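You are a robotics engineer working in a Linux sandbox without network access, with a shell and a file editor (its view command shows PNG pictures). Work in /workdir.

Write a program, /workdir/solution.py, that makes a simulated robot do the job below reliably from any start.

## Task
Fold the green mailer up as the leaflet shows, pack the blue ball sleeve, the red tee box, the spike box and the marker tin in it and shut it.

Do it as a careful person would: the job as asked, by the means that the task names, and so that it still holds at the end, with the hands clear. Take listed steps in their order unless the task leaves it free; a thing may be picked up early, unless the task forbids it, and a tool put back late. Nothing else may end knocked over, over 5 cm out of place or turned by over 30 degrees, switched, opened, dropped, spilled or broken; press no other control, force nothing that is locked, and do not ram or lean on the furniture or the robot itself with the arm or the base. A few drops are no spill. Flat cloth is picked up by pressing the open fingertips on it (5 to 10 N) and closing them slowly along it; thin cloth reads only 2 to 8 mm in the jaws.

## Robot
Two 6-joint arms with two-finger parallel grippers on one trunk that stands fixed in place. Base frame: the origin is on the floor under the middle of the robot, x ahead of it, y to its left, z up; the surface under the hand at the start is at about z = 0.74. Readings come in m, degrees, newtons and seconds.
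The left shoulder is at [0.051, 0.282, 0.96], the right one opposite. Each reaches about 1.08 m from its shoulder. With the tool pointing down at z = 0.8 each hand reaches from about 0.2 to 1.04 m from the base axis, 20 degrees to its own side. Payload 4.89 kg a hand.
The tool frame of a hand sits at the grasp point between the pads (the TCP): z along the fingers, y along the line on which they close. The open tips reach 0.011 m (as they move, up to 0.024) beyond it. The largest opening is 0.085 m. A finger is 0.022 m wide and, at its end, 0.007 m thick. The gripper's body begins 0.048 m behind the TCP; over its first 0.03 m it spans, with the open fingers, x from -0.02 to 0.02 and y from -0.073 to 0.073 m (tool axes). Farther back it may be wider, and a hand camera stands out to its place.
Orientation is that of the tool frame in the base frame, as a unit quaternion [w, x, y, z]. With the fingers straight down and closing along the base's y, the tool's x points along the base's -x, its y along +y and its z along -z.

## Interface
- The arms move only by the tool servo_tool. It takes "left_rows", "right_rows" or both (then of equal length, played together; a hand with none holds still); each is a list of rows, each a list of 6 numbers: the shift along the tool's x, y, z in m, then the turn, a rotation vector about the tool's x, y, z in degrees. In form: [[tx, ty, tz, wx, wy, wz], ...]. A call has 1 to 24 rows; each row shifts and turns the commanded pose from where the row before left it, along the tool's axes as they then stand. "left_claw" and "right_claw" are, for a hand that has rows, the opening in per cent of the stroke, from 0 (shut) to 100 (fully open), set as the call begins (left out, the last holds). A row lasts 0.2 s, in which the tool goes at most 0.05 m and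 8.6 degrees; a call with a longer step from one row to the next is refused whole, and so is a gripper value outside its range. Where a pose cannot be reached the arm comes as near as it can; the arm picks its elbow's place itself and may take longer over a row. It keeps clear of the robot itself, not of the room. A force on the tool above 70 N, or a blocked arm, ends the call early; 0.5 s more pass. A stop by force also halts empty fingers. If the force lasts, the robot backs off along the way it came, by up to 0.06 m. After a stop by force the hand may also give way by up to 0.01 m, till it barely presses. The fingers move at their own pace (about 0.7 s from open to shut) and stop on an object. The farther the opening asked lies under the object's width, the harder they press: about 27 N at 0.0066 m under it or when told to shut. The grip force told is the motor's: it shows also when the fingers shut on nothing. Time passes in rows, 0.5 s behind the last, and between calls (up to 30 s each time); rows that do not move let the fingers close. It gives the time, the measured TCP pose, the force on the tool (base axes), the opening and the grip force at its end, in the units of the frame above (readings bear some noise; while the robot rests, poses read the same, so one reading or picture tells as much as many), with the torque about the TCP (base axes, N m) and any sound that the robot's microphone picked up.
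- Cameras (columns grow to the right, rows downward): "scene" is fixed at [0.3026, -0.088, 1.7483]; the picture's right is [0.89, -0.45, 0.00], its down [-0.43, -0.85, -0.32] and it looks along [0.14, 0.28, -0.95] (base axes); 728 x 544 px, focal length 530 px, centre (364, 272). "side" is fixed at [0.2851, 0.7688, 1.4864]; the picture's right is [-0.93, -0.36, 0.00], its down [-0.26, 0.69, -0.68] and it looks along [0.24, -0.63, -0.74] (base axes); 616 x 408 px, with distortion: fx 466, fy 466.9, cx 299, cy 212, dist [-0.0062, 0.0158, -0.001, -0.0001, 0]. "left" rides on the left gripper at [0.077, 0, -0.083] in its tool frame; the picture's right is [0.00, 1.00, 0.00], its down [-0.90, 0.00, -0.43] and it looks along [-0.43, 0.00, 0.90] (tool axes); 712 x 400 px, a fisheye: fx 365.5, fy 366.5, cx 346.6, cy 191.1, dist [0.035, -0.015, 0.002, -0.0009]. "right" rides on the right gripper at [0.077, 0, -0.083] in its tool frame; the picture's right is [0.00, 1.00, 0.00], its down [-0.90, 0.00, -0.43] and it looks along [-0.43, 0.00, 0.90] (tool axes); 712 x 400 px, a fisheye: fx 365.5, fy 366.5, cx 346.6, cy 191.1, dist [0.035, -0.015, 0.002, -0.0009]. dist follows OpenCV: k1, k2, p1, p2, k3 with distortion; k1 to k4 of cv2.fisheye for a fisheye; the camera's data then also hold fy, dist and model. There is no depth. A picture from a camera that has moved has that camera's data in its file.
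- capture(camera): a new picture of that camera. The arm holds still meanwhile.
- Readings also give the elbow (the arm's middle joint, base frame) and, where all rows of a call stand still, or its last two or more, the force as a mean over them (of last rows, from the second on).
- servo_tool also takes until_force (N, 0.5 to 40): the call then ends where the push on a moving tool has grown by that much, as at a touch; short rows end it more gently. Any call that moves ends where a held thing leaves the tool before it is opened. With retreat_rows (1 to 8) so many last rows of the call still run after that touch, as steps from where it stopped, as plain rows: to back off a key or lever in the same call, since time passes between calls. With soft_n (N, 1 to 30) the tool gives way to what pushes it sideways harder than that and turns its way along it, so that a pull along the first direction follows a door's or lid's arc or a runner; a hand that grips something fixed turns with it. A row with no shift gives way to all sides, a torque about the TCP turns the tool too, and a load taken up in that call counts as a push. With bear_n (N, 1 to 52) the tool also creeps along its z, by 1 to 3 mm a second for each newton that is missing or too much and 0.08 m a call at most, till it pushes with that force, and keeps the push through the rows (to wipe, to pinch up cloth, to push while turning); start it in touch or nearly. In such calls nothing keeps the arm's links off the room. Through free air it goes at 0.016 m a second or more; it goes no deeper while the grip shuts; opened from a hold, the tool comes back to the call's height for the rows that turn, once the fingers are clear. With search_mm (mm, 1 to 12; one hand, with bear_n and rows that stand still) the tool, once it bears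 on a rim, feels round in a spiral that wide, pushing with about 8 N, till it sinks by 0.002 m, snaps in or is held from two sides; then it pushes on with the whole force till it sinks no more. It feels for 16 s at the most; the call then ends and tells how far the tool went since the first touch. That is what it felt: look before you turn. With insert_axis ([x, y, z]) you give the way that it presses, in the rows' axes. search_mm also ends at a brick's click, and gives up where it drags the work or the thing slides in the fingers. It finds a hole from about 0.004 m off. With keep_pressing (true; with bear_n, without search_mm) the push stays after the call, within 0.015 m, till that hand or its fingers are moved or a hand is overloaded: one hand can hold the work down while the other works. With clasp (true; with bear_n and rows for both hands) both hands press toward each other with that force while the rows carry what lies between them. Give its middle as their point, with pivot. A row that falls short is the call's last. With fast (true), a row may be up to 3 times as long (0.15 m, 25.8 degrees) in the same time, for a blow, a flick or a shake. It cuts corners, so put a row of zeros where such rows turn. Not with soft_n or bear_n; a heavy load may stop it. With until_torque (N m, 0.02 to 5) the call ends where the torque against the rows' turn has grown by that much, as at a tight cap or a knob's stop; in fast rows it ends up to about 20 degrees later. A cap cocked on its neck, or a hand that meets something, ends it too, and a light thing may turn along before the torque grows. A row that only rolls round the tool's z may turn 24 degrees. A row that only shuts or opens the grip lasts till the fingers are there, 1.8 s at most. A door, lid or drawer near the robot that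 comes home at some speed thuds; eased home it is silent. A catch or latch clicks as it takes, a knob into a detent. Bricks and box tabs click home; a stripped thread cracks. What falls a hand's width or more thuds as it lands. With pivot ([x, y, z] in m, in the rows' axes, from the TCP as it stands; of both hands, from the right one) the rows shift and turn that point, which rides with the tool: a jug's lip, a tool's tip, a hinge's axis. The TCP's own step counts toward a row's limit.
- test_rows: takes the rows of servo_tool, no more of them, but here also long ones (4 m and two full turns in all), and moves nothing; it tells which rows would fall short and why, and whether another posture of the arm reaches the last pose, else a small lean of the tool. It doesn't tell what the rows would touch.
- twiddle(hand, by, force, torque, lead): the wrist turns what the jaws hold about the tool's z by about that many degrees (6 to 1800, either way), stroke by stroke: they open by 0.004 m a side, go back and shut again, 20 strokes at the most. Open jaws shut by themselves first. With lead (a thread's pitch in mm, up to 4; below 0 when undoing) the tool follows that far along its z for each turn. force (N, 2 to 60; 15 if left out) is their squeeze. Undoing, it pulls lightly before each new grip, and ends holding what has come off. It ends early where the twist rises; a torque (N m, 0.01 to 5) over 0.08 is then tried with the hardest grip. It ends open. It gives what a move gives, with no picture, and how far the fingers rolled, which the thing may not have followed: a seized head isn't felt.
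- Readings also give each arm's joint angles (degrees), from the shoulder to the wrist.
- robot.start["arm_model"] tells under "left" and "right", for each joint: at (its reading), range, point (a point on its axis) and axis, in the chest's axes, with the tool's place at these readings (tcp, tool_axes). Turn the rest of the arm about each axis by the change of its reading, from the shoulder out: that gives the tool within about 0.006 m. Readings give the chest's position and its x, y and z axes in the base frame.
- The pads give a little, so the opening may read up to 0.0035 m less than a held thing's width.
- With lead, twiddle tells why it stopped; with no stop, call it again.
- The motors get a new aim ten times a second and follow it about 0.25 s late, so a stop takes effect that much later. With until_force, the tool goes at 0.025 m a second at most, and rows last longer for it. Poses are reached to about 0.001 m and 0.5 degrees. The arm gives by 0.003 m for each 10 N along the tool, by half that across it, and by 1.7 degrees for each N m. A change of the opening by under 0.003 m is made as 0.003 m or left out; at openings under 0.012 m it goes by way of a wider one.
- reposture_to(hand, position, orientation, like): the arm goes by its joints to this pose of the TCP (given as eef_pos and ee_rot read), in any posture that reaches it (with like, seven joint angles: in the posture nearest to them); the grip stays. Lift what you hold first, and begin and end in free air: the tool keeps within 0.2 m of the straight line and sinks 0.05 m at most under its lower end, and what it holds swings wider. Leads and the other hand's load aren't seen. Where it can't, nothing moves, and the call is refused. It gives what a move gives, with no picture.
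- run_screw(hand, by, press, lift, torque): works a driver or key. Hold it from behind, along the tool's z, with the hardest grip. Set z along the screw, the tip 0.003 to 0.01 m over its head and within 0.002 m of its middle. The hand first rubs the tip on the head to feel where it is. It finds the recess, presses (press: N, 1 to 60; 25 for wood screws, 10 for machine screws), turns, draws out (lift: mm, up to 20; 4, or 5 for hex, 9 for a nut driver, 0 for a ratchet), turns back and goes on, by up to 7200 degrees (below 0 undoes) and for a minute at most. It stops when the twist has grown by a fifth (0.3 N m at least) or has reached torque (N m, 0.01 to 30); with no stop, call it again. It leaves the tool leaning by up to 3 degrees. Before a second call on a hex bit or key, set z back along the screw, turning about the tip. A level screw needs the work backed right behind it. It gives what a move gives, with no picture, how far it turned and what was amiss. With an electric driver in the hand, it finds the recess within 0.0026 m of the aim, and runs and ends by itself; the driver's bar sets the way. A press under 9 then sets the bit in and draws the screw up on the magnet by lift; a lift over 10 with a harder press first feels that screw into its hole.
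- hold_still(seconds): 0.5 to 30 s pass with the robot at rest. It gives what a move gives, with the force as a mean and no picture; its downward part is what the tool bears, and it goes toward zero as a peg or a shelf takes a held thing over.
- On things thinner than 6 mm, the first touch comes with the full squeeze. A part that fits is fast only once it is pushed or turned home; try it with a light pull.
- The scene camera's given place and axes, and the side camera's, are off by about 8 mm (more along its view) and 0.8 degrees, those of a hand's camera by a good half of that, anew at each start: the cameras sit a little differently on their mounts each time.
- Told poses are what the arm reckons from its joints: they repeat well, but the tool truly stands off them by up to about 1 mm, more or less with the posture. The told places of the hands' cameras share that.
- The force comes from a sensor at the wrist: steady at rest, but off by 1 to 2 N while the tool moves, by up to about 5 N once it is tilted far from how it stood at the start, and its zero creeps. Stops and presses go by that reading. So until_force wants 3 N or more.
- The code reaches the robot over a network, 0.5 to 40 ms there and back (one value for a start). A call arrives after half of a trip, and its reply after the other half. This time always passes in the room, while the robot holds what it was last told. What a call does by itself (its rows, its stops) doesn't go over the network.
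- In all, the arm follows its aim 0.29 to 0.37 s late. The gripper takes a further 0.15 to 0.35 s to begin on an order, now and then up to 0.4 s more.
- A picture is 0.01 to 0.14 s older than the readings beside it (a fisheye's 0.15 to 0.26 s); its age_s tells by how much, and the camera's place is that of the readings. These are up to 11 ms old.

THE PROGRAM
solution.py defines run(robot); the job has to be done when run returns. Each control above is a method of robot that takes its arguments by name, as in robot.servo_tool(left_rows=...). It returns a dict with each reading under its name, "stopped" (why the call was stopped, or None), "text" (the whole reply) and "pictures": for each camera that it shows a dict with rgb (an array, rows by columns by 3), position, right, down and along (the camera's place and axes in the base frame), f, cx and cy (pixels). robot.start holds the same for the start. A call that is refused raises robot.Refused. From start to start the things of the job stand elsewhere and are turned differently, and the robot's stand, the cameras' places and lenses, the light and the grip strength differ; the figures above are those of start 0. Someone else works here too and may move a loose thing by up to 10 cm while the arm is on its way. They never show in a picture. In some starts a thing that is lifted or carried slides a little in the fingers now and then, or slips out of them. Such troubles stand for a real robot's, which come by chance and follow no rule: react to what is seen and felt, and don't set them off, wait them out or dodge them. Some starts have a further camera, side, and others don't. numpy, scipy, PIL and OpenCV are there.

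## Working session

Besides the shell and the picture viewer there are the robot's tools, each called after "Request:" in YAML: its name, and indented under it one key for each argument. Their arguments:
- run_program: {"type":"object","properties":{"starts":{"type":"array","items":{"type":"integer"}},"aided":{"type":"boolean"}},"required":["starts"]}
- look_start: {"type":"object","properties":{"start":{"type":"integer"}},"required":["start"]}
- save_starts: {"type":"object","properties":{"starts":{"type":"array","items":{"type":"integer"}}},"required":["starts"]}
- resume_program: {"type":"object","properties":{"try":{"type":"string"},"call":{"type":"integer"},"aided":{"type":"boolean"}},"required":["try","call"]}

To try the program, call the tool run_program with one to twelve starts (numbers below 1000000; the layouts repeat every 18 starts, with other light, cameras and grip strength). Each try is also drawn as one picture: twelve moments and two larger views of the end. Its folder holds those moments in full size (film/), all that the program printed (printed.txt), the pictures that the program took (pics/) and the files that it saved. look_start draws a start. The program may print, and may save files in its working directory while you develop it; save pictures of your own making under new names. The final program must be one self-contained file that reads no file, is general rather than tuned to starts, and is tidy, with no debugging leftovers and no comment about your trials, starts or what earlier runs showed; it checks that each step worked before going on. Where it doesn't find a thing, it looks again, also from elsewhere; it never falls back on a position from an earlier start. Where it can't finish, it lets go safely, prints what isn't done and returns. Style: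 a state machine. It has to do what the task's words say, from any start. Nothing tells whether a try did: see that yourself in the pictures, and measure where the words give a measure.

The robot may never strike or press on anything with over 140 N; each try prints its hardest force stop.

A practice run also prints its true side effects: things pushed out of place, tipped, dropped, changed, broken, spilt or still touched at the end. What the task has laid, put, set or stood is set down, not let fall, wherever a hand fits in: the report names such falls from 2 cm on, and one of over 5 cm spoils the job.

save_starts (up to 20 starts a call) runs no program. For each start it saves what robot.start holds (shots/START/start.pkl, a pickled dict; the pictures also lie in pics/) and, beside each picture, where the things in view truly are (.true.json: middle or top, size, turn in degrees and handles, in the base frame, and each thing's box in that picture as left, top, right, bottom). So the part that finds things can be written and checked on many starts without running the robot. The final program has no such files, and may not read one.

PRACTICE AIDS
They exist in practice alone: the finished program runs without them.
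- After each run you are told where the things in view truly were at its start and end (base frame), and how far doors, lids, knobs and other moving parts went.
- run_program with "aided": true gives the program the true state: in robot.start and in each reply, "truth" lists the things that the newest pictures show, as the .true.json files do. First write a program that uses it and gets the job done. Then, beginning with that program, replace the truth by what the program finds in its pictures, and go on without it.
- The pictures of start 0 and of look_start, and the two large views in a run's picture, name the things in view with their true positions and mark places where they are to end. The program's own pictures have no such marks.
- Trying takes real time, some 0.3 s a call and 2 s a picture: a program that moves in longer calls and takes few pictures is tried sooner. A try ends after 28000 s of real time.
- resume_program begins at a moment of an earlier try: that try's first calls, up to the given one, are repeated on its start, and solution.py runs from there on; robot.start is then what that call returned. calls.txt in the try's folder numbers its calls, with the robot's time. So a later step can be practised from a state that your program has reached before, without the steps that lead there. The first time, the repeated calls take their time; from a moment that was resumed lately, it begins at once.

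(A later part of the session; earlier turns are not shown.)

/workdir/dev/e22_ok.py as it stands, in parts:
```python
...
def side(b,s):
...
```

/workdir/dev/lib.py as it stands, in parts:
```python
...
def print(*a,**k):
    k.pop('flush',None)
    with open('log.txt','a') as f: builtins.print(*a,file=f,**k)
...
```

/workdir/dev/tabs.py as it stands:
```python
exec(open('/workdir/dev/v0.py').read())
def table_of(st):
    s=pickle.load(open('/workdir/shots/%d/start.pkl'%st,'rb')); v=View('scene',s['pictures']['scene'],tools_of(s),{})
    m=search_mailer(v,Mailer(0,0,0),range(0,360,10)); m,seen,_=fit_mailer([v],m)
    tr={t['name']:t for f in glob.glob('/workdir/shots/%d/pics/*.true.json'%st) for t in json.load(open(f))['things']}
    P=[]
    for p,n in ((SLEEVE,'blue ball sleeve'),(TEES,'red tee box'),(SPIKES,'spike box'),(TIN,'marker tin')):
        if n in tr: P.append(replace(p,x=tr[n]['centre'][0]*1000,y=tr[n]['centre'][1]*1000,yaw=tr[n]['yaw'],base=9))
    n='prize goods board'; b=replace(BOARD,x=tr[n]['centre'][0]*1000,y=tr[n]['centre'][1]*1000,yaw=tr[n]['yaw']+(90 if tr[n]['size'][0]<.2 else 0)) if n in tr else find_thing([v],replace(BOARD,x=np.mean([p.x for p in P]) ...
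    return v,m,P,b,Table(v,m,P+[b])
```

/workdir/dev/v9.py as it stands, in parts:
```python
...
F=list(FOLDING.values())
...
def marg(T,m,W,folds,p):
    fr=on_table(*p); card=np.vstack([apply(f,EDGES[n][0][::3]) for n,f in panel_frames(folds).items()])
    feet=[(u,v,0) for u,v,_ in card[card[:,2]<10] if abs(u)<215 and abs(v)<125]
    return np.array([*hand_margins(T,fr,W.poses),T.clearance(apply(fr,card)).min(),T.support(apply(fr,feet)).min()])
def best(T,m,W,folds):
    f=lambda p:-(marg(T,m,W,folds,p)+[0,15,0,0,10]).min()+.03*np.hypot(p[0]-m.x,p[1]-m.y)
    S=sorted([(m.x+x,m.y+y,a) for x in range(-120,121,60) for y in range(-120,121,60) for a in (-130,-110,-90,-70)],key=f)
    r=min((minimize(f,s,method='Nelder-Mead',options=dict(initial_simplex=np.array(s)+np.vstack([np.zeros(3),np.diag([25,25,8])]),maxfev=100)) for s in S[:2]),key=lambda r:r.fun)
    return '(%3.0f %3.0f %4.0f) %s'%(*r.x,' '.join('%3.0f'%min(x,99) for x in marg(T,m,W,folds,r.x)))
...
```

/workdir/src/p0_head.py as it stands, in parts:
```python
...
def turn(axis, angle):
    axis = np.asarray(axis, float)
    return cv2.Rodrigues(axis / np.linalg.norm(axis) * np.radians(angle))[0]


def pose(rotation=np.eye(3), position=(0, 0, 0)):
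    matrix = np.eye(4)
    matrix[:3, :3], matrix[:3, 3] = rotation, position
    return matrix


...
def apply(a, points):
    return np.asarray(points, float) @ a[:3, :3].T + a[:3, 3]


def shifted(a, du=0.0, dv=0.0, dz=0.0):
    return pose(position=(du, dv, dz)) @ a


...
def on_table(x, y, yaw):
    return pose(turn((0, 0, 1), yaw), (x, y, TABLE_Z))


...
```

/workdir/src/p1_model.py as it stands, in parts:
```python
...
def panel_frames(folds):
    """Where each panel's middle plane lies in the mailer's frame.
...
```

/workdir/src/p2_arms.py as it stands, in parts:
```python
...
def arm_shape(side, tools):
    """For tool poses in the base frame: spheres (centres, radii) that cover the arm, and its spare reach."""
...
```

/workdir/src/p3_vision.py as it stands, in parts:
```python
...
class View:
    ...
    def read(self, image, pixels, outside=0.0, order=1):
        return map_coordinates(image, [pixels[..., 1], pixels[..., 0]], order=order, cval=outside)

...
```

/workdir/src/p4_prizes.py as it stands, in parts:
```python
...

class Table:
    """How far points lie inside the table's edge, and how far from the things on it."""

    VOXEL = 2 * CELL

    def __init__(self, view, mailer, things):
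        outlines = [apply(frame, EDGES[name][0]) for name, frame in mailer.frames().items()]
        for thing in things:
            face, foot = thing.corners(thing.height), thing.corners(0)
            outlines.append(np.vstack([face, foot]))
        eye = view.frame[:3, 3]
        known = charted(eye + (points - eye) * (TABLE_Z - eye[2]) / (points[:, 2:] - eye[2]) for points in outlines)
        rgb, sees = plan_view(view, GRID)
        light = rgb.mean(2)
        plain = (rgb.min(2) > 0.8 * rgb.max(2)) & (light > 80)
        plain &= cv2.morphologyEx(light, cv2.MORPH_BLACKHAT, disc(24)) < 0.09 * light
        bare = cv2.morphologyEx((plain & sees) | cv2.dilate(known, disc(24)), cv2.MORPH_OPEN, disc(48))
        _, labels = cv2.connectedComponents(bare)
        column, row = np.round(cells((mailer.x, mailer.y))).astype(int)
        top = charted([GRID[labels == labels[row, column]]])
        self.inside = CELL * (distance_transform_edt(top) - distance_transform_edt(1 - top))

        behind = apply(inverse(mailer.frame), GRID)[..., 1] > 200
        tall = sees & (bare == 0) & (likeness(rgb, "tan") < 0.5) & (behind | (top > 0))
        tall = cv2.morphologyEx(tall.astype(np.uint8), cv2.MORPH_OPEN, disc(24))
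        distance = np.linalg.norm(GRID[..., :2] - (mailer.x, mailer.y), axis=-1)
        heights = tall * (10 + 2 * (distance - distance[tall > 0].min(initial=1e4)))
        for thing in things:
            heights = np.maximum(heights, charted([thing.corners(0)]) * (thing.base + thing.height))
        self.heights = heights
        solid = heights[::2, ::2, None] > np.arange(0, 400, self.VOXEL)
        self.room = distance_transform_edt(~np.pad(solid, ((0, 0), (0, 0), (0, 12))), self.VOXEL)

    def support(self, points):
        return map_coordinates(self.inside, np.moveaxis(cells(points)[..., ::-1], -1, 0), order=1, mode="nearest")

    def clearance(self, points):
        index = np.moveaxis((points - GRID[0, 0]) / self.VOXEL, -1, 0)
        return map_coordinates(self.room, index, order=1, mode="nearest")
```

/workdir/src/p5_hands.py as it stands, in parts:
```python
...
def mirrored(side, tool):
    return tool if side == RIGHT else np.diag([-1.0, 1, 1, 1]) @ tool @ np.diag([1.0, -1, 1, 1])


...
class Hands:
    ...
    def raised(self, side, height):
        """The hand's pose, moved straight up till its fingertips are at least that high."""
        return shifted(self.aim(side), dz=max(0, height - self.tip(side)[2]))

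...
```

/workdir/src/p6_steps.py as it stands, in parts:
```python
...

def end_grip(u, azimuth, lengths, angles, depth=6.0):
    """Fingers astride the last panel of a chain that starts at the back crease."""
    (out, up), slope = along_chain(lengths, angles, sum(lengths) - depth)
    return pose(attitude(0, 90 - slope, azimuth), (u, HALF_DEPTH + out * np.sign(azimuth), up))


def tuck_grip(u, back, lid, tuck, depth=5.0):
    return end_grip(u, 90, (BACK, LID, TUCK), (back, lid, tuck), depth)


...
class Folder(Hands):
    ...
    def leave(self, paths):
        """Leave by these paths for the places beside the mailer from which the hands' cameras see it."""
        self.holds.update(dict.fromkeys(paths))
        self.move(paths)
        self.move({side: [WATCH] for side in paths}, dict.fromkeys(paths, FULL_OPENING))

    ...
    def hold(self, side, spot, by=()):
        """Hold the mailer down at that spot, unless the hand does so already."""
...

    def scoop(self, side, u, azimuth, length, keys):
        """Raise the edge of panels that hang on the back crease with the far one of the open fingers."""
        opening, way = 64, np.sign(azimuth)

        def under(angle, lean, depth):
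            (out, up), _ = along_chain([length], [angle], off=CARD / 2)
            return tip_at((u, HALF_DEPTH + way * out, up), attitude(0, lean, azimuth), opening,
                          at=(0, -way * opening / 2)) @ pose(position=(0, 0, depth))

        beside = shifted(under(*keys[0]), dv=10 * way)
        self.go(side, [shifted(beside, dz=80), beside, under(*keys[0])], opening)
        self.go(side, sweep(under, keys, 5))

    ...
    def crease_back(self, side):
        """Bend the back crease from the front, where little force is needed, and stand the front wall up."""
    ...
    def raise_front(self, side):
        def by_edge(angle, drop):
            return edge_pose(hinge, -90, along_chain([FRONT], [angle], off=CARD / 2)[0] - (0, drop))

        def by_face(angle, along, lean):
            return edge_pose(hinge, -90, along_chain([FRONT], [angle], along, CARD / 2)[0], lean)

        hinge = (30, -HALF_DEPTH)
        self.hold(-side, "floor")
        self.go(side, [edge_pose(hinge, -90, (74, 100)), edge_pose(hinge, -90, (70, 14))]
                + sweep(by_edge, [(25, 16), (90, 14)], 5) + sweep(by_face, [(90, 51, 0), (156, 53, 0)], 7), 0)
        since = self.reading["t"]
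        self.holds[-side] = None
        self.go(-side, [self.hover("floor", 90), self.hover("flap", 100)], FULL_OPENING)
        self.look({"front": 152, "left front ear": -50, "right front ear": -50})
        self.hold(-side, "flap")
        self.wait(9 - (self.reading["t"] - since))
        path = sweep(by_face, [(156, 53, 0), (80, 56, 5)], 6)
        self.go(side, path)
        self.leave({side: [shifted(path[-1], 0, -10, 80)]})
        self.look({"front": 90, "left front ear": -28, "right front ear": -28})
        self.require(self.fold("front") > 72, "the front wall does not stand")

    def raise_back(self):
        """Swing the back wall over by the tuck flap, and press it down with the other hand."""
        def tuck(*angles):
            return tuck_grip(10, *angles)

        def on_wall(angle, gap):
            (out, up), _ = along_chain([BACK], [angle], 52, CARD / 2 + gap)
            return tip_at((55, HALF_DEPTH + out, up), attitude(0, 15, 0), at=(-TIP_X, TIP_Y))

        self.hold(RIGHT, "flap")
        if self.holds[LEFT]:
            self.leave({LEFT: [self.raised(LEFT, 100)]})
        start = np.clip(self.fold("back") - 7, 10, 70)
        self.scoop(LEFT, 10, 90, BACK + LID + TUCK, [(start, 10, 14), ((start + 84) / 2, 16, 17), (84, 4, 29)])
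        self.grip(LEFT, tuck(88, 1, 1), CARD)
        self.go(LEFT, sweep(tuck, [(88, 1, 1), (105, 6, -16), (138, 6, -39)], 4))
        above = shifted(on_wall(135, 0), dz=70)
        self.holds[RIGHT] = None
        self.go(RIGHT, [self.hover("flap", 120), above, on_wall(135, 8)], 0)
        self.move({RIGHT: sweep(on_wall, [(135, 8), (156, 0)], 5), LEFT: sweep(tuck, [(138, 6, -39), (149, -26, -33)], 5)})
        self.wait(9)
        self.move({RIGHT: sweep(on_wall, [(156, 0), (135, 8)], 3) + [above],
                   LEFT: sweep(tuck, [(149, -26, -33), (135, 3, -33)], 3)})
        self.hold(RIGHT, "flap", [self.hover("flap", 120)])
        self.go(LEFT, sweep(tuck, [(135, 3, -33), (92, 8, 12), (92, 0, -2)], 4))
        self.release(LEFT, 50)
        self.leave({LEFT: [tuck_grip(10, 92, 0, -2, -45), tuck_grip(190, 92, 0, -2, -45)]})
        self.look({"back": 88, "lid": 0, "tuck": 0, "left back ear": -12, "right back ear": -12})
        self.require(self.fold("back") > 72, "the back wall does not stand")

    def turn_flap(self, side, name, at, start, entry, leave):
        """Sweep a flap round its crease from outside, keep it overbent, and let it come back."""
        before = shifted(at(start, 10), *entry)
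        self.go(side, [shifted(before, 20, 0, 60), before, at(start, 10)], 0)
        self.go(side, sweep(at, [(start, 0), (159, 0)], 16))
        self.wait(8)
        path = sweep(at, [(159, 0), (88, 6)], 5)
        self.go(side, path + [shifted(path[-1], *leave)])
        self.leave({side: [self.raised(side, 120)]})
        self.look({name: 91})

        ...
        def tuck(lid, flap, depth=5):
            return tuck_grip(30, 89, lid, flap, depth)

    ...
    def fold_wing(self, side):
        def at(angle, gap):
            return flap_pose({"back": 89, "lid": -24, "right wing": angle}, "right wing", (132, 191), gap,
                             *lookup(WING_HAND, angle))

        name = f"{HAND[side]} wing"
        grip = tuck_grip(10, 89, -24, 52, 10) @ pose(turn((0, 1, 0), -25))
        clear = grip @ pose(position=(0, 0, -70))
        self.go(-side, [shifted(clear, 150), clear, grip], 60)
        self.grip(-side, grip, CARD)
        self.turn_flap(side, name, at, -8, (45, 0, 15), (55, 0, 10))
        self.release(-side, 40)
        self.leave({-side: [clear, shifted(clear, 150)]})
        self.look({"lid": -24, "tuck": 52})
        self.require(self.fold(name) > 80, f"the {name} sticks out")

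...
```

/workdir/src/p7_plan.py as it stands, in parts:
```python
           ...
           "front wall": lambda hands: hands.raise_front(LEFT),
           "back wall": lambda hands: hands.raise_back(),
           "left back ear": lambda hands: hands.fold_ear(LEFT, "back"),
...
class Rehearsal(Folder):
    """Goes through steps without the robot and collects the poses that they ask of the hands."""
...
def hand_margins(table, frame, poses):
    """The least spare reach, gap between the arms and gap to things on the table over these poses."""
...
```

```bash
cd /workdir; python - <<'EOF'
s=open('src/p6_steps.py').read()
a=s.index('    def raise_back(self):'); b=s.index('    def turn_flap(')
t=s[a:b].replace('RIGHT','-side').replace('LEFT','side').replace('raise_back(self)','raise_back(self, side)')
s=s[:a]+t+s[b:]
open('src/p6_steps.py','w').write(s)
s=open('src/p7_plan.py').read()
s=s.replace('raise_back()','raise_back(LEFT)')
open('src/p7_plan.py','w').write(s)
EOF
cat > dev/v10.py <<'EOF'
exec(open('/workdir/dev/v9.py').read().split('for st in')[0])
for st in map(int,sys.argv[1:]):
    v,m,P,b,T=table_of(st)
    for s1 in (LEFT,RIGHT):
      for s2 in (LEFT,RIGHT):
        W=Rehearsal([lambda h:h.crease_back(s1),lambda h:h.raise_front(s1),lambda h:h.raise_back(s2)]+F[3:],{})
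        print('%2d (%.0f %.0f %4.0f) all'%(st,m.x,m.y,m.yaw),s1,s2,best(T,m,W,{}),flush=True)
EOF
python dev/v10.py 9 2 4 > /tmp/a.txt & python dev/v10.py 10 13 8 >/tmp/b.txt; wait; cat /tmp/a.txt /tmp/b.txt; grep -n "held\|drag" /workdir/runs/047_start4/log.txt | head; cat dev/e24.py | head -40
```

```text
 9 (763 110 -166) all -1 -1 (648  46  -70) -11  16 -11   0 -21
 9 (763 110 -166) all -1 1 (647 -18 -115)  -1  16  -1   0  82
 9 (763 110 -166) all 1 -1 (647  44  -70) -11  16 -11   0 -21
 9 (763 110 -166) all 1 1 (655 -19 -115)  -6  16  -6   0  89
 2 (410 205 -100) all -1 -1 (415 206 -137)  14   4  14  14  37
 2 (410 205 -100) all -1 1 (432 189 -115)  24  -1  14  25  80
 2 (410 205 -100) all 1 -1 (428 196 -115)  17   1  16  26  77
 2 (410 205 -100) all 1 1 (432 189 -115)  93  -1  14  25  80
 4 (433 241  -89) all -1 -1 (449 248 -125)  19   9  19  19  18
 4 (433 241  -89) all -1 1 (459 224 -117)  34  -3  12  21  34
 4 (433 241  -89) all 1 -1 (461 234 -119)  30   0  15  27  25
 4 (433 241  -89) all 1 1 (457 227 -117)  64  -5  11  24  33
10 (710 194 -117) all -1 -1 (618 215  -90)  13  16  20  52   3
10 (710 194 -117) all -1 1 (651  72 -123)  -2  14  -2   0 -12
10 (710 194 -117) all 1 -1 (619 229  -90)  15  16  30  66   5
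10 (710 194 -117) all 1 1 (651  65 -122)  -1   7  -1   0 -11
13 (410 226 -109) all -1 -1 (431 204 -129)  21  11  21  36  69
13 (410 226 -109) all -1 1 (437 182 -122)  35  -1  14  15  80
13 (410 226 -109) all 1 -1 (432 197 -130)  26   2  17  34  70
13 (410 226 -109) all 1 1 (437 182 -122)  85  -1  14  15  80
 8 (452 267  -92) all -1 -1 (454 263 -126)  21   6  21  22  43
 8 (452 267  -92) all -1 1 (459 245 -108)  11  -3  11  12  70
 8 (452 267  -92) all 1 -1 (449 263  -86)  24  16  24  24  76
 8 (452 267  -92) all 1 1 (459 245 -108)  11  -3  11  12  70
SM=np.diag([-1.,1,1,1]); SY=np.diag([1.,-1,1,1])
def mir(s,X): return X if s>0 else SM@X@SY
HN={1:'right',-1:'left'}
def go(b,s,P,w=None,**k):
    h=HN[s]; P=[P] if isinstance(P,np.ndarray) else P
    for i in range(4):
        st=b.move(**{h:[mir(s,X) for X in P],h[0]+'w':w},**k)
        if not st or 'held thing' not in st: return st
        P=P[-1:]
def hold(b,s,p,R,w,N):
    h=HN[s]; z=3+low(R,w)
    go(b,s,[tip([p[0],p[1],60],R,w=w),tip([p[0],p[1],z+4],R,w=w)],w,step=49,tag=None)
    f0=b.force(h)[2]; d=N/4.
    for k in range(3):
        go(b,s,tip([p[0],p[1],z-d],R,w=w),step=4,hold=1,tag='press')
        n=b.force(h)[2]-f0
        if n>N-2.5: break
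        d+=(N-n)/3.2
def FPose(B,th,s=58,u=15,dr=0):
    q=np.array([0,1.5])+(113+dr)*d2(B)+s*d2(th)
    return T(ori(0,90-th,-90),[u,56.5-q[0],q[1]])
def crease(b,s,N,top,M2):
    h=HN[s]; u=15; L=178
    P=lambda q,l=-3:plane_pose((u,56.5),-90,np.array(q,float),l,True)
    RH=ori(165,30,125)
    b.move(**{h:mir(s,P([L+9,60])),HN[-s]:mir(-s,mir(-1,tip([0,92,80],RH))),'lw':0,'rw':0},step=49,tag='go')
    hold(b,-s,[0,92],(mir(-1,T(RH)))[:3,:3],0,17)
    go(b,s,[P([L+9,4]),P([L+7,-0.4])],step=49,tag=None)
    r=L-1.5; f0=b.force(h)
    go(b,s,P([r,-0.4]),step=5,tag='edge')
    for j in range(4):
        n=-(b.force(h)-f0)[1]
        if n>N-2: break
        r-=min(3,(N-n)/3.5); go(b,s,P([r,-0.4]),tag='edge+')
    n=-(b.force(h)-f0)[1]; e=r+n/3.5-L
    f=lambda a:P(np.array([e,1.5])+(L-n/3.5-1.0*min(a/15,1))*d2(a)+1.9*d2(a-90))
    go(b,s,keys(f,[(0,),(12,)],4),tag='l12'); go(b,s,keys(f,[(12,),(30,)],4),tag='l30'); go(b,s,keys(f,[(30,),(52,)],4),tag='l52')
    q=np.array([0,1.5])+(L+10)*d2(46)
    go(b,s,[P(q),P([L+15,q[1]])],tag='free'); b.cap('scene')
    w=64
```

```bash
cd /workdir; python - <<'EOF'
s=open('src/p4_prizes.py').read()
s=s.replace('''        self.room = distance_transform_edt(~np.pad(solid, ((0, 0), (0, 0), (0, 12))), self.VOXEL)
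''','''        self.room = signed_distance(~np.pad(solid, ((0, 0), (0, 0), (0, 12))), self.VOXEL)
        self.room[..., 0] = np.minimum(self.room[..., 0], signed_distance(~solid[..., 0], self.VOXEL))
''')
s=s.replace("self.inside = CELL * (distance_transform_edt(top) - distance_transform_edt(1 - top))","self.inside = signed_distance(top > 0, CELL)")
s=s.replace('''class Table:''','''def signed_distance(inside, cell):
    return np.where(inside, distance_transform_edt(inside) - 0.5, 0.5 - distance_transform_edt(~inside)) * cell


class Table:''')
open('src/p4_prizes.py','w').write(s)
EOF
cat > dev/v11.py <<'EOF'
exec(open('/workdir/dev/v9.py').read().split('for st in')[0].replace('(-130,-110,-90,-70)','(-150,-130,-110,-90,-70)'))
C={s:Rehearsal([lambda h:h.crease_back(s)],{}) for s in HAND}
A={(s1,s2):Rehearsal([lambda h:h.crease_back(s1),lambda h:h.raise_front(s1),lambda h:h.raise_back(s2)],{}) for s1 in HAND for s2 in HAND}
for st in map(int,sys.argv[1:]):
    v,m,P,b,T=table_of(st); S=lambda W:' '.join('%3.0f'%min(x,99) for x in marg(T,m,W,{},(m.x,m.y,m.yaw))[:3])
    print('%2d (%.0f %.0f %4.0f) crease L'%(st,m.x,m.y,m.yaw),S(C[LEFT]),'R',S(C[RIGHT]),'| LL',S(A[LEFT,LEFT]),'RL',S(A[RIGHT,LEFT]),'RR',S(A[RIGHT,RIGHT]),'card',marg(T,m,C[LEFT],{},(m.x,m.y,m.yaw))[3:].round())
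    if st in (9,10):
        for k in A: print(k,best(T,m,A[k],{}))
EOF
python dev/v11.py 0 1 2 3 4 5 6 7 8 9 > /tmp/a.txt & python dev/v11.py 10 11 12 13 14 15 16 17 >/tmp/b.txt; wait; cat /tmp/a.txt /tmp/b.txt
```

```text
 0 (406 247 -118) crease L -24  66  59 R  67 -16  99 | LL -27  52  59 RL -27 -16  96 RR  67 -49  96 card [21. 14.]
 1 (397 271  -76) crease L -58  66  99 R  36  16  99 | LL -58  52  64 RL  -2  16  64 RR -87  16  58 card [47. 75.]
 2 (410 205 -100) crease L   2  66  73 R  99  10  99 | LL   2  52   7 RL   9  10   7 RR  40  10  23 card [16. 78.]
 3 (351 245 -109) crease L -74  66  99 R  66 -40  99 | LL -74  52  71 RL -71 -50  71 RR  66 -58  99 card [61. 14.]
 4 (433 241  -89) crease L   3  66  58 R  99  22  99 | LL   3  52   7 RL  19  22   7 RR -43  22  42 card [-3. 36.]
 5 (444 226 -102) crease L  18  66  99 R  99   9  99 | LL  18  52  99 RL  21   9  99 RR   8   9  99 card [103.  14.]
 6 (477 272  -88) crease L  33  66  80 R  99  26  99 | LL  33  52  22 RL  40  26  22 RR -99  26  88 card [20. 50.]
 7 (514 204  -98) crease L  91  66  99 R  99  32  99 | LL  91  52  -2 RL  95  32  -2 RR -45  30  48 card [45. 77.]
 8 (452 267  -92) crease L  10  66  99 R  99  11  99 | LL  10  52  13 RL  16  11  13 RR -64  11  28 card [16. 84.]
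 9 (763 110 -166) crease L -145  66  70 R -145 -69  82 | LL -145  12 -11 RL -145 -69 -11 RR -145 -69  10 card [11. 60.]
(-1, -1) (665  55  -65)  -7  39  -7  -2 -17
(-1, 1) (716 148 -140)  -7 -22   4  -7  37
(1, -1) (681  62  -45)  18  10   5  15  -5
(1, 1) (681 180 -134) -15 -30  96 -15  -8
10 (710 194 -117) crease L  38  66  62 R  21 -19  99 | LL -92  52  38 RL -92 -19  38 RR -127 -19  44 card [17. 54.]
(-1, -1) (686 365 -137)  15  52  99  99   5
(-1, 1) (659 196 -134)  -6 -19  71  -6 -16
(1, -1) (675 198  -54)  21  40  21  21  11
(1, 1) (645 166 -127) -11 -26  66 -11 -21
11 (370 204  -87) crease L -50  66  81 R  39  23  99 | LL -50  52  13 RL   7  23  13 RR  17  23  92 card [19. 49.]
12 (418 104  -85) crease L  25  66  75 R  60  66  99 | LL  25  52  18 RL  60  52  18 RR  42  52  26 card [13. 75.]
13 (410 226 -109) crease L -14  66  99 R  86 -13  99 | LL -14  52  17 RL -12 -13  17 RR  67 -23  15 card [16. 69.]
14 (367 200  -76) crease L -74  66  57 R -21  53  99 | LL -75  52  13 RL -21  52  13 RR -21  52  99 card [-4. 13.]
15 (439 162 -137) crease L  61  66  61 R  67  10  94 | LL  54  52  32 RL  54  10  32 RR  67 -17  94 card [-3. 47.]
16 (358 177 -124) crease L -29  66  87 R  75 -22  99 | LL -29  52 -28 RL -29 -22 -28 RR  75 -44  52 card [18. 15.]
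17 (530 324 -105) crease L  58  66  99 R  60  -4  99 | LL  58  52  25 RL  60  -4  25 RR -106  -4  29 card [15. 76.]
```

```bash
cd /workdir; cat > dev/v12.py <<'EOF'
exec(open('/workdir/dev/tabs.py').read())
st=int(sys.argv[1]); v,m,P,b,T=table_of(st)
steps=dict(FOLDING); steps['back wall R']=lambda h:h.raise_back(RIGHT)
R=Rehearsal([],{}); out=[]
for name,step in steps.items():
    R.kept=[R.aims]; step(R); out.append((name,{s:np.array([a[s] for a in R.kept]) for s in HAND}))
card=np.vstack([apply(f,EDGES[n][0][::3]) for n,f in panel_frames({}).items()])
feet=np.array([(u,v,0) for u,v,_ in card if abs(u)<215 and abs(v)<125])
for pl in eval(sys.argv[2]):
    fr=on_table(*pl); print(pl,'card',T.clearance(apply(fr,card)).min().round(),'sup',T.support(apply(fr,feet)).min().round())
    for name,P in out:
        t={s:fr@P[s] for s in HAND}
        (L,rad,ls),(Rr,_,rs)=(arm_shape(s,t[s]) for s in (LEFT,RIGHT))
        d=np.linalg.norm(L[:,:,None]-Rr[:,None],axis=-1)-rad[:,None]-rad; i=np.unravel_index(d.argmin(),d.shape)
        line=''
        for s,x in ((LEFT,ls),(RIGHT,rs)):
            if x.min()<20: X=mirrored(s,P[s][x.argmin()]); line+=' %s %.0f at %s w%s'%(HAND[s],x.min(),X[:3,3].round(),(X[:3,3]-242*X[:3,2]).round())
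        if d.min()<10: line+=' apart %.0f %s'%(d.min(),[int(k) for k in i])
        g=hand_margins(T,fr,P)[2]
        if g<10: line+=' gap %.0f'%g
        if line: print('   ',name,line)
EOF
python dev/v12.py 9 "[(720,170,-130),(720,170,-115),(740,200,-120),(700,150,-135)]"
```

```text
(720, 170, -130) card 7.0 sup 20.0
    back wall  left -101 at [ 10. 260. 166.] w[ 10. 302. 405.]
    left back ear  left -92 at [183. 102. 131.] w[335. 135. 317.]
    right wall  gap -10
    left wall  left -15 at [189.  -1. 114.] w[365.  11. 280.] apart 9 [39, 6, 5]
    back wall R  right -59 at [ 10. 118. 312.] w[ 10. 160. 551.] apart -11 [30, 7, 0]
(720, 170, -115) card 18.0 sup -3.0
    back wall  left -110 at [ 10. 260. 166.] w[ 10. 302. 405.]
    left back ear  left -30 at [183. 102. 131.] w[335. 135. 317.]
    right wall  gap 5
    back wall R  right -97 at [ 10. 118. 312.] w[ 10. 160. 551.]
(740, 200, -120) card 46.0 sup -3.0
    back crease  right 18 at [ 27. 100. 122.] w[ 96. 158. 347.]
    back wall  left -116 at [ 10. 260. 166.] w[ 10. 302. 405.]
    left back ear  left -72 at [183. 102. 131.] w[335. 135. 317.]
    right wall  right 0 at [86. -8. 91.] w[ 11.  -8. 321.]
    left wall  left 14 at [189.  -1. 114.] w[365.  11. 280.]
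    back wall R  right -116 at [ 10. 118. 312.] w[ 10. 160. 551.] apart 0 [30, 7, 0]
(700, 150, -135) card -18.0 sup 27.0
    front wall  gap -10
    back wall  left -86 at [ 10. 260. 166.] w[ 10. 302. 405.] gap -10
    left back ear  left -92 at [183. 102. 131.] w[335. 135. 317.] gap -10
    left front ear  gap -10
    right back ear  gap -10
    right wall  gap -16
    left wall  left -19 at [189.  -1. 114.] w[365.  11. 280.] apart 6 [39, 6, 5]
    back wall R  right -21 at [ 10. 118. 312.] w[ 10. 160. 551.] apart -16 [30, 7, 0]
```

```bash
cd /workdir; python - <<'EOF'
s=open('src/p6_steps.py').read()
s=s.replace('''    def scoop(self, side, u, azimuth, length, keys):''','''    def scoop(self, side, u, azimuth, length, keys, roll=0.0):''')
s=s.replace('''at=(0, -way * opening / 2)) @ pose(position=(0, 0, depth))''','''at=(0, -way * opening / 2)) @ pose(position=(0, 0, depth)) @ rolled(roll)''')
s=s.replace('''def end_grip(''','''def rolled(angle):
    """A turn of the tool about its closing line that leans the wrist toward the camera's side."""
    return pose(turn((0, 1, 0), -angle))


def end_grip(''')
s=s.replace("@ pose(turn((0, 1, 0), -25))","@ rolled(25)")
s=s.replace('''        def tuck(*angles):
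            return tuck_grip(10, *angles)
''','''        def tuck(back, lid, flap, depth=5):
            return tuck_grip(10, back, lid, flap, depth) @ rolled(roll)
''')
s=s.replace('''        self.hold(-side, "flap")
        if self.holds[side]:
            self.leave({side: [self.raised(side, 100)]})
        start''','''        roll = 20 if side == RIGHT else 0
        self.hold(-side, "flap")
        if self.holds[side]:
            self.leave({side: [self.raised(side, 100)]})
        start''')
s=s.replace("((start + 84) / 2, 16, 17), (84, 4, 29)])","((start + 84) / 2, 10, 17), (84, 4, 29)], roll)")
s=s.replace("[tuck_grip(10, 92, 0, -2, -45), tuck_grip(190, 92, 0, -2, -45)]","[tuck(92, 0, -2, -40), shifted(tuck(92, 0, -2, -40), 180)]")
open('src/p6_steps.py','w').write(s)
s=open('dev/v9.py').read()
s=s.replace("feet=[(u,v,0) for u,v,_ in card[card[:,2]<10] if abs(u)<215 and abs(v)<125]","feet=[(u,v,0) for u in (-200,200) for v in (-45,45)]")
open('dev/v9.py','w').write(s)
EOF
cat > dev/v11.py <<'EOF'
exec(open('/workdir/dev/v9.py').read().split('for st in')[0].replace('(-130,-110,-90,-70)','(-150,-130,-110,-90,-70)'))
A={(s1,s2):Rehearsal([lambda h:h.crease_back(s1),lambda h:h.raise_front(s1),lambda h:h.raise_back(s2)],{}) for s1,s2 in ((LEFT,LEFT),(LEFT,RIGHT),(RIGHT,RIGHT))}
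for st in map(int,sys.argv[1:]):
    v,m,P,b,T=table_of(st)
    print('%2d (%.0f %.0f %4.0f)'%(st,m.x,m.y,m.yaw),*['|%s '%(k,)+best(T,m,A[k],{}) for k in A])
EOF
python dev/v11.py 0 1 2 3 4 5 6 7 8 > /tmp/a.txt & python dev/v11.py 9 10 11 12 13 14 15 16 17 >/tmp/b.txt; wait; cat /tmp/a.txt /tmp/b.txt
```

```text
 0 (406 247 -118) |(-1, -1) (475 290 -131)  46  52  66  46  80 |(-1, 1) (469 249 -116)  34  20  45  34  99 |(1, 1) (363 191  -90)  43  23  99  38  77
 1 (397 271  -76) |(-1, -1) (447 235 -140)  43  52  43  50  86 |(-1, 1) (437 191 -125)  32  17  55  32  99 |(1, 1) (393 207  -85)  50  35  50  53  99
 2 (410 205 -100) |(-1, -1) (444 242 -139)  37  52  50  37  70 |(-1, 1) (437 202 -120)  24  28  32  24  99 |(1, 1) (379 220  -84)  38  23  47  38  82
 3 (351 245 -109) |(-1, -1) (467 265 -134)  47  52  56  47  99 |(-1, 1) (461 252 -116)  27  12  41  27  99 |(1, 1) (429 238  -91)  34  19  57  34  99
 4 (433 241  -89) |(-1, -1) (469 231 -114)  37  52  37  37  27 |(-1, 1) (468 231 -113)  37  37  37  37  27 |(1, 1) (363 193  -89)  39  24  99  39  63
 5 (444 226 -102) |(-1, -1) (504 224 -130)  66  52  61  60  51 |(-1, 1) (470 181  -98)  67  52  67  70  99 |(1, 1) (425 179  -90)  67  52  99  99  59
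 6 (477 272  -88) |(-1, -1) (510 307 -120)  63  52  74  63  69 |(-1, 1) (497 277 -110)  49  34  49  56  88 |(1, 1) (474 258 -100)  28  13  85  28  98
 7 (514 204  -98) |(-1, -1) (526 216 -132)  67  52  67  67  57 |(-1, 1) (498 256 -109)  55  40  55  66  90 |(1, 1) (404 203  -86)  53  38  99  53  43
 8 (452 267  -92) |(-1, -1) (450 264 -138)  38  52  54  38  28 |(-1, 1) (436 211 -123)  22   7  41  22  46 |(1, 1) (427 242  -91)  32  17  46  32  99
 9 (763 110 -166) |(-1, -1) (651 252 -137)   5  52   5   6  -5 |(-1, 1) (726 183 -132)  17  16  17  17  90 |(1, 1) (704 166 -124)  -3 -18  70  -3  57
10 (710 194 -117) |(-1, -1) (583 198  -95)  36  52  38  43  26 |(-1, 1) (675 219 -129)  30  15  66  30  20 |(1, 1) (622 179 -114)  16   1  69  16   6
11 (370 204  -87) |(-1, -1) (491 299  -85)  38  52  38  40  28 |(-1, 1) (446 216 -121)  28  13  28  29  99 |(1, 1) (384 226  -83)  39  23  87  38  99
12 (418 104  -85) |(-1, -1) (392 106 -110)  50  52  50  50  71 |(-1, 1) (393 106 -110)  51  52  60  51  73 |(1, 1) (361 110 -100)  67  52  74  67  74
13 (410 226 -109) |(-1, -1) (433 222 -144)  40  52  40  40  55 |(-1, 1) (427 186 -126)  27  12  27  27  82 |(1, 1) (379 213  -85)  40  25  40  40  99
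14 (367 200  -76) |(-1, -1) (467 298 -132)  41  52  70  41  89 |(-1, 1) (452 222 -114)  26  38  26  26  99 |(1, 1) (373 241  -81)  28  13  94  28  88
15 (439 162 -137) |(-1, -1) (445 214 -141)  47  52  63  47  55 |(-1, 1) (436 188 -125)  33  18  39  33  79 |(1, 1) (394 217  -85)  44  29  54  44  99
16 (358 177 -124) |(-1, -1) (413 193 -149)  38  52  38  38  44 |(-1, 1) (385 125 -116)  27  52  24  24  81 |(1, 1) (325 151  -97)  39  23  44  39  78
17 (530 324 -105) |(-1, -1) (502 358 -118)  53  52  53  53  57 |(-1, 1) (533 330 -116)  22   6  21  21  96 |(1, 1) (515 281 -107)  22   7  22  22  99
```

```bash
cd /workdir; cat dev/v3.py; cat dev/mk.sh; sed -n 80,140p dev/lib.py; cat dev/e23.py | head -30; cat runs/046_start9/log.txt | cut -c1-200; ls runs/046_start9
```

```text
exec(open('/workdir/dev/v0.py').read())
import itertools
for name in ('blue ball sleeve','red tee box','spike box','marker tin','prize goods board'):
    rows=[]
    for st in (8,9,15,28):
        for i in range(4):
            for c in ('right','scene'):
                d=pickle.load(open('/workdir/runs/046_start%d/v%d_%s.pkl'%(st,i,c),'rb')); v=View(c,d['pic'],tools_of(d['r']),{})
                t=d['truth'].get(name)
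                if not t: continue
                F=on_table(t['centre'][0]*1000,t['centre'][1]*1000,t['yaw']); s=np.array(t['size'])*1000
                P=np.array([(a*s[0]*.35,b*s[1]*.35,t['foot_top_z'][1]*1000-740) for a in np.linspace(-1,1,9) for b in np.linspace(-1,1,9)])
                px=v.project(apply(F,P))
                if v.sees(px).mean()<.95: continue
                col=np.array([v.read(v.rgb[...,k],px) for k in range(3)]).T
                rows.append(np.median(col,0))
    rows=np.array(rows); print(name,len(rows),rows.min(0),np.median(rows,0),rows.max(0))
#!/bin/bash
cat /workdir/dev/lib.py "$@" > /workdir/solution.py; python3 -m py_compile /workdir/solution.py
echo 'print("\n"*0,end="")' >/dev/null
            for h in Q:
                rows=[];A=s.cmd[h]
                for B in Q[h][i:i+24]:
                    D=inv(A)@B; A=B
                    rows.append([float(x) for x in list(D[:3,3]/1000)+list(Rot.from_matrix(D[:3,:3]).as_rotvec(degrees=True))])
                a[h+'_rows']=rows; s.cmd[h]=A
                w=lw if h=='left' else rw
                if w is not None and i==0: a[h+'_claw']=float(np.clip(w/85*100,0,100))
            s.r=s.robot.servo_tool(**a,**kw); s.n+=1; s.note(s.r)
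            if s.r['stopped'] or 'out of reach' in s.r['text']:
                print('   STOP',s.n,s.r['stopped'])
                for h in Q: s.cmd[h]=s.meas(h)
                break
        if tag is not None: s.log(tag,list(P))
        if getattr(s,'strict',0) and ('out of reach' in s.r['text'] or 'passed its limit' in s.r['text']): s.log('ABORT'); raise SystemExit
        return s.r['stopped']
    def wait(s,t,tag='wait'):
        s.r=s.robot.hold_still(seconds=t); s.n+=1; s.note(s.r); s.log(tag,[])
    def cap(s,*cams):
        for c in cams:
            r=s.robot.capture(camera=c); s.n+=1; s.note(r); print('#%d'%s.n,'cap',c,s.angles(),flush=True)
        return r['pictures'][c]
    def shift(s,h,d):
        A=s.cur(h); A[:3,3]+=d; return A
    def drift(s):
        for h in HANDS: print('  drift',h,(s.meas(h)-s.cmd[h])[:3,3],'%.2f'%dist(s.meas(h),s.cmd[h])[1],np.array(s.r[h+'_joint angles']))
import builtins
def print(*a,**k):
    k.pop('flush',None)
    with open('log.txt','a') as f: builtins.print(*a,file=f,**k)
def start_no(): return int(os.getcwd().split('start')[-1].split('_')[0])
def snap(b,tag,cams):
    for c in cams:
        r=b.robot.capture(camera=c); b.note(r)
        pickle.dump(dict(tag=tag,cam=c,pic=r['pictures'][c],truth=dict(b.truth),r={k:v for k,v in b.r.items() if k not in('pictures',)}),open('%s_%s.pkl'%(tag,c),'wb'))
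def run(robot):
    b=Bot(robot)
    c=b.M@[0,70,0,1]; W=inv(b.M)@T(p=[c[0],c[1],740])
    V=[(tip([-30,110,300],ori(180,15,180)),tip([-40,-260,300],ori(200,15,200))),
       (tip([40,200,220],ori(90,10,90)),tip([40,-130,220],ori(-90,10,-90))),
       (tip([-30,330,260],ori(140,15,140)),tip([-20,-40,200],ori(180,15,180))),
       (tip([-40,0,170],ori(170,15,170)),tip([0,-340,260],ori(-120,15,-120)))]
    for i,(l,r) in enumerate(V):
        b.move(left=W@l,right=W@r,lw=85,rw=85,step=49,tag='view'); snap(b,'v%d'%i,['left','right','scene'])
    b.sync()
    R=ori(-135) if start_no()%18 not in (9,15) else ori(-90)
    w=85 if start_no()<18 else 60
    b.move(left=tip([0,70,40],R,w=w),lw=w,step=49,tag=None); press(b,'left',[0,70,3],R,w,4)
    X=b.cur('left')
    for d,a,st in (((-30,0),0,15),((-30,0),12,15),((-50,0),25,15),((-50,10),10,30)):
        D=T(p=(d[0],d[1]+70,0))@T(Rz(a))@T(p=(0,-70,0))
        b.move(left=D@X,step=st,turn=4,tag='drag'); print('   want',D[:2,3],a)
    b.move(left=b.shift('left',[0,0,-4]),tag='harder'); X[2,3]-=4
    D=T(p=(-50,80,0))@T(Rz(25))@T(p=(0,-70,0)); b.move(left=D@X,turn=4,tag='drag'); print('   want',D[:2,3],25)
    up(b,'left',60); b.cap('scene'); b.sync()
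    RH=ori(150,25,150); w=30
    H=(28,-56.5)
    b.move(right=plane_pose(H,-90,[74,60],-3,True),left=tip([20,30,60],RH,w=w),lw=w,rw=0,step=49,tag='go')
    press(b,'left',[20,30,3],RH,w,11)
    nick4(b,'right',H,-90,65,True,N=20)
    snap(b,'nick',['left','right','scene'])
#1 view t2 L [  5.2 -45.1 313.9] F[-0.2 -1.  -0.4] w85.2 g0 R [105.2 312.2 313.3] F[ 0.5 -0.6  0.9] w85.2 g0 | 0 0 1 y0 t0
#2 view t5 L [ -87.7 -117.1  233.8] F[ 1.5 -1.2 -0.2] w85.2 g0 R [ -6.8 207.8 233. ] F[0.1 0.4 0.8] w85.2 g0 | 0 0 1 y0 t0
#3 view t8 L [ -49.1 -260.6  273.4] F[ 0.  -0.3 -1.4] w85.2 g0 R [ 32.4 103.1 212.8] F[0.8 0.1 0.7] w85.2 g0 | 0 0 1 y0 t0
#4 view t11 L [ 41.2  56.8 182.8] F[ 0.1 -0.9  0. ] w85.2 g0 R [ 83.5 400.7 273. ] F[0.9 0.1 0. ] w85.2 g0 | 0 0 1 y0 t0
#7 press t17 L [-0.6 69.6  3. ] F[ 2.3 -1.7  8. ] w85.7 g0 | 0 0 1 y0 t0
#8 drag t18 L [-29.8  69.3   3.3] F[4.7 0.4 8.7] w86.0 g1 | -16 1 2 y1 t0
   want [-30.   0.] 0
#9 drag t19 L [-31.1  69.3   3.3] F[ 0.6 -0.9  8.7] w85.7 g1 | -16 2 2 y1 t0
   want [-15.4   1.5] 12
#10 drag t20 L [-49.7  69.2   3. ] F[ 4.4 -1.6  7.9] w85.7 g1 | -22 6 2 y3 t0
   want [-20.4   6.6] 25
#11 drag t22 L [-51.3  78.3   3.1] F[ 1.  -4.1  8.9] w86.0 g1 | -22 6 2 y3 t0
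   want [-37.8  11.1] 10
#12 harder t23 L [-51.3  78.3   2.9] F[ 1.8 -5.4 16.2] w86.0 g2 | -22 6 2 y3 t0
#13 drag t24 L [-52.3  79.9   2.7] F[-1.4 -0.6 12.8] w87.2 g6 | -22 6 2 y3 t0
   want [-20.4  16.6] 25
   STOP 14 stopped in row 2 (left hand): the held thing left the tool; the commanded pose is now the measured one
#15 cap scene | -22 6 2 y3 t0
   STOP 16 None
#16 go t29 L [ 7.6 47.3 52.3] F[0.6 0.5 0. ] w29.9 g0 R [ 60.6  43.6 130.9] F[ 0.5 -0.4  0.2] w0.0 g30 | 0 0 2 y0 t0 right hand out of reach, approached as far as the arm can: row 12 (row 12: the arm 
   STOP 17 None
#18 press t34 L [11.5 43.1 41.8] F[0.9 0.1 0.2] w29.9 g0 | 0 0 2 y0 t0
   STOP 19 None
   STOP 20 None
#20 edge t36 R [ 60.6  43.5 130.8] F[ 0.3 -0.6  0.4] w0.0 g31 | 0 0 2 y0 t0 right hand out of reach, approached as far as the arm can: row 1 (row 1: the arm would meet the other arm; short by 0.005 m 
   STOP 21 None
#21 edge+ t37 R [ 60.6  43.5 130.8] F[ 0.2 -0.5  0.5] w0.0 g31 | 0 0 2 y0 t0 right hand out of reach, approached as far as the arm can: row 1 (row 1: the arm would meet the other arm; short by 0.036 m
   STOP 22 None
#22 edge+ t37 R [ 60.6  43.5 130.8] F[ 0.  -0.5  0.4] w0.0 g31 | 0 0 2 y0 t0 right hand out of reach, approached as far as the arm can: row 1 (row 1: the arm would meet the other arm; short by 0.036 m
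   STOP 23 None
#23 edge+ t38 R [ 60.6  43.5 130.8] F[ 0.4 -0.2  0.4] w0.0 g31 | 0 0 2 y0 t0 right hand out of reach, approached as far as the arm can: row 1 (row 1: the arm would meet the other arm; short by 0.035 m
   STOP 24 None
#24 edge+ t39 R [ 60.6  43.5 130.8] F[ 0.1 -0.2  0.6] w0.0 g30 | 0 0 2 y0 t0 right hand out of reach, approached as far as the arm can: row 1 (row 1: the arm would meet the other arm; short by 0.034 m
   STOP 25 None
#25 lift t40 R [ 60.6  43.5 130.8] F[-0.2 -0.6  0.7] w0.0 g30 | 0 0 2 y0 t0 right hand out of reach, approached as far as the arm can: row 1 (row 1: the arm would meet the other arm; short by 0.034 m 
   STOP 26 None
#26 again t41 R [ 60.6  43.5 130.8] F[ 0.  -0.5  0.3] w0.0 g31 | 0 0 2 y0 t0 right hand out of reach, approached as far as the arm can: row 1 (row 1: the arm would meet the other arm; short by 0.033 m
   STOP 27 None
   STOP 28 None
#28 edge t42 R [ 60.6  43.5 130.8] F[ 0.1 -0.4  0.4] w0.0 g30 | 0 0 2 y0 t0 right hand out of reach, approached as far as the arm can: row 1 (row 1: the arm would meet the other arm; short by 0.005 m 
   STOP 29 None
#29 edge+ t43 R [ 60.6  43.5 130.8] F[ 0.5 -0.1  0.5] w0.0 g31 | 0 0 2 y0 t0 right hand out of reach, approached as far as the arm can: row 1 (row 1: the arm would meet the other arm; short by 0.036 m
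   STOP 30 None
#30 edge+ t44 R [ 60.6  43.5 130.8] F[0.2 0.  0.7] w0.0 g30 | 0 0 2 y0 t0 right hand out of reach, approached as far as the arm can: row 1 (row 1: the arm would meet the other arm; short by 0.036 m an
   STOP 31 None
#31 edge+ t45 R [ 60.6  43.5 130.8] F[ 0.4 -0.3  0.6] w0.0 g31 | 0 0 2 y0 t0 right hand out of reach, approached as far as the arm can: row 1 (row 1: the arm would meet the other arm; short by 0.035 m
   STOP 32 None
#32 edge+ t46 R [ 60.6  43.5 130.8] F[ 0.2 -0.5  0.3] w0.0 g31 | 0 0 2 y0 t0 right hand out of reach, approached as far as the arm can: row 1 (row 1: the arm would meet the other arm; short by 0.034 m
   STOP 33 None
#33 lift t46 R [ 60.6  43.5 130.8] F[ 0.2 -0.5  0.5] w0.0 g31 | 0 0 2 y0 t0 right hand out of reach, approached as far as the arm can: row 1 (row 1: the arm would meet the other arm; short by 0.034 m 
   STOP 34 None
#34 again t47 R [ 60.6  43.5 130.8] F[ 0.6 -0.4  0.5] w0.0 g31 | 0 0 2 y0 t0 right hand out of reach, approached as far as the arm can: row 1 (row 1: the arm would meet the other arm; short by 0.033 m
   STOP 35 None
   STOP 36 None
#36 edge t49 R [ 60.6  43.5 130.8] F[ 0.  -0.5  0.5] w0.0 g30 | 0 0 2 y0 t0 right hand out of reach, approached as far as the arm can: row 1 (row 1: the arm would meet the other arm; short by 0.005 m 
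   STOP 37 None
#37 edge+ t50 R [ 60.6  43.5 130.8] F[-0.1 -0.3  0.7] w0.0 g31 | 0 0 2 y0 t0 right hand out of reach, approached as far as the arm can: row 1 (row 1: the arm would meet the other arm; short by 0.036 m
   STOP 38 None
#38 edge+ t50 R [ 60.6  43.5 130.8] F[ 0.2 -0.6  0.6] w0.0 g30 | 0 0 2 y0 t0 right hand out of reach, approached as far as the arm can: row 1 (row 1: the arm would meet the other arm; short by 0.036 m
   STOP 39 None
#39 edge+ t51 R [ 60.6  43.5 130.8] F[ 0.  -0.3  0.5] w0.0 g31 | 0 0 2 y0 t0 right hand out of reach, approached as far as the arm can: row 1 (row 1: the arm would meet the other arm; short by 0.035 m
   STOP 40 None
#40 edge+ t52 R [ 60.6  43.5 130.8] F[ 0.2 -0.3  0.8] w0.0 g31 | 0 0 2 y0 t0 right hand out of reach, approached as far as the arm can: row 1 (row 1: the arm would meet the other arm; short by 0.034 m
   STOP 41 None
#41 lift t53 R [ 60.6  43.5 130.8] F[ 0.  -0.3  0.7] w0.0 g31 | 0 0 2 y0 t0 right hand out of reach, approached as far as the arm can: row 1 (row 1: the arm would meet the other arm; short by 0.034 m 
   STOP 42 None
#42 again t54 R [ 60.6  43.5 130.8] F[ 0.1 -0.3  0.7] w0.0 g30 | 0 0 2 y0 t0 right hand out of reach, approached as far as the arm can: row 1 (row 1: the arm would meet the other arm; short by 0.033 m
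   STOP 43 None
#43 free t54 R [ 60.6  43.5 130.8] F[ 0.  -0.3  0.6] w0.0 g30 | 0 0 2 y0 t0 right hand out of reach, approached as far as the arm can: row 1 (row 1: the arm would meet the other arm; short by 0.029 m 
calls.txt
film
film.png
log.txt
nick_left.pkl
nick_right.pkl
nick_scene.pkl
pics
printed.txt
solution.py
v0_left.pkl
v0_right.pkl
v0_scene.pkl
v1_left.pkl
v1_right.pkl
v1_scene.pkl
v2_left.pkl
v2_right.pkl
v2_scene.pkl
v3_left.pkl
v3_right.pkl
v3_scene.pkl
```

```bash
cd /workdir; sed -n '/^def pick/,/^def wing/p' dev/e22_ok.py | head -90; grep -n "^def " dev/e22_ok.py; ls runs/045_start4 runs/045_start4/film; tail -30 runs/045_start4/printed.txt | cut -c1-200
```

```text
2:def mir(s,X): return X if s>0 else SM@X@SY
3:def ang(b,k):
7:def go(b,s,P,w=None,**k):
13:def itp(K,x): K=np.array(K,float); return [np.interp(x,K[:,0],K[:,j]) for j in range(1,K.shape[1])]
14:def flap_pose(A,n,uv,gap,lean,tw,cam):
19:def ear3(b,s,f,upto=158):
27:def walls(b):
63:def ears(b):
75:def VP(I,lam,w):
78:def Ipt(o,t,i,r,gap=0):
80:def Vkey(t,i,r=40,zo=29,uo=102.3):
83:def side(b,s):
110:def sides(b):
123:def lidback(b):
139:def holder(b):
146:def pack(b):
176:def wing(b,s,upto):
190:def CL(lid,tau,lean,w,r=36,gap=0,u=0):
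195:def V2(lid,tau,lean,w):
200:def RP(lid,r,lean,w):
203:def shut(b):
220:def run(robot):
runs/045_start4:
calls.txt
film
film.png
log.txt
pics
printed.txt
solution.py

runs/045_start4/film:
00_333s.png
01_334s.png
02_343s.png
03_381s.png
04_401s.png
05_424s.png
06_427s.png
07_451s.png
08_476s.png
09_507s.png
10_525s.png
11_536s.png
```

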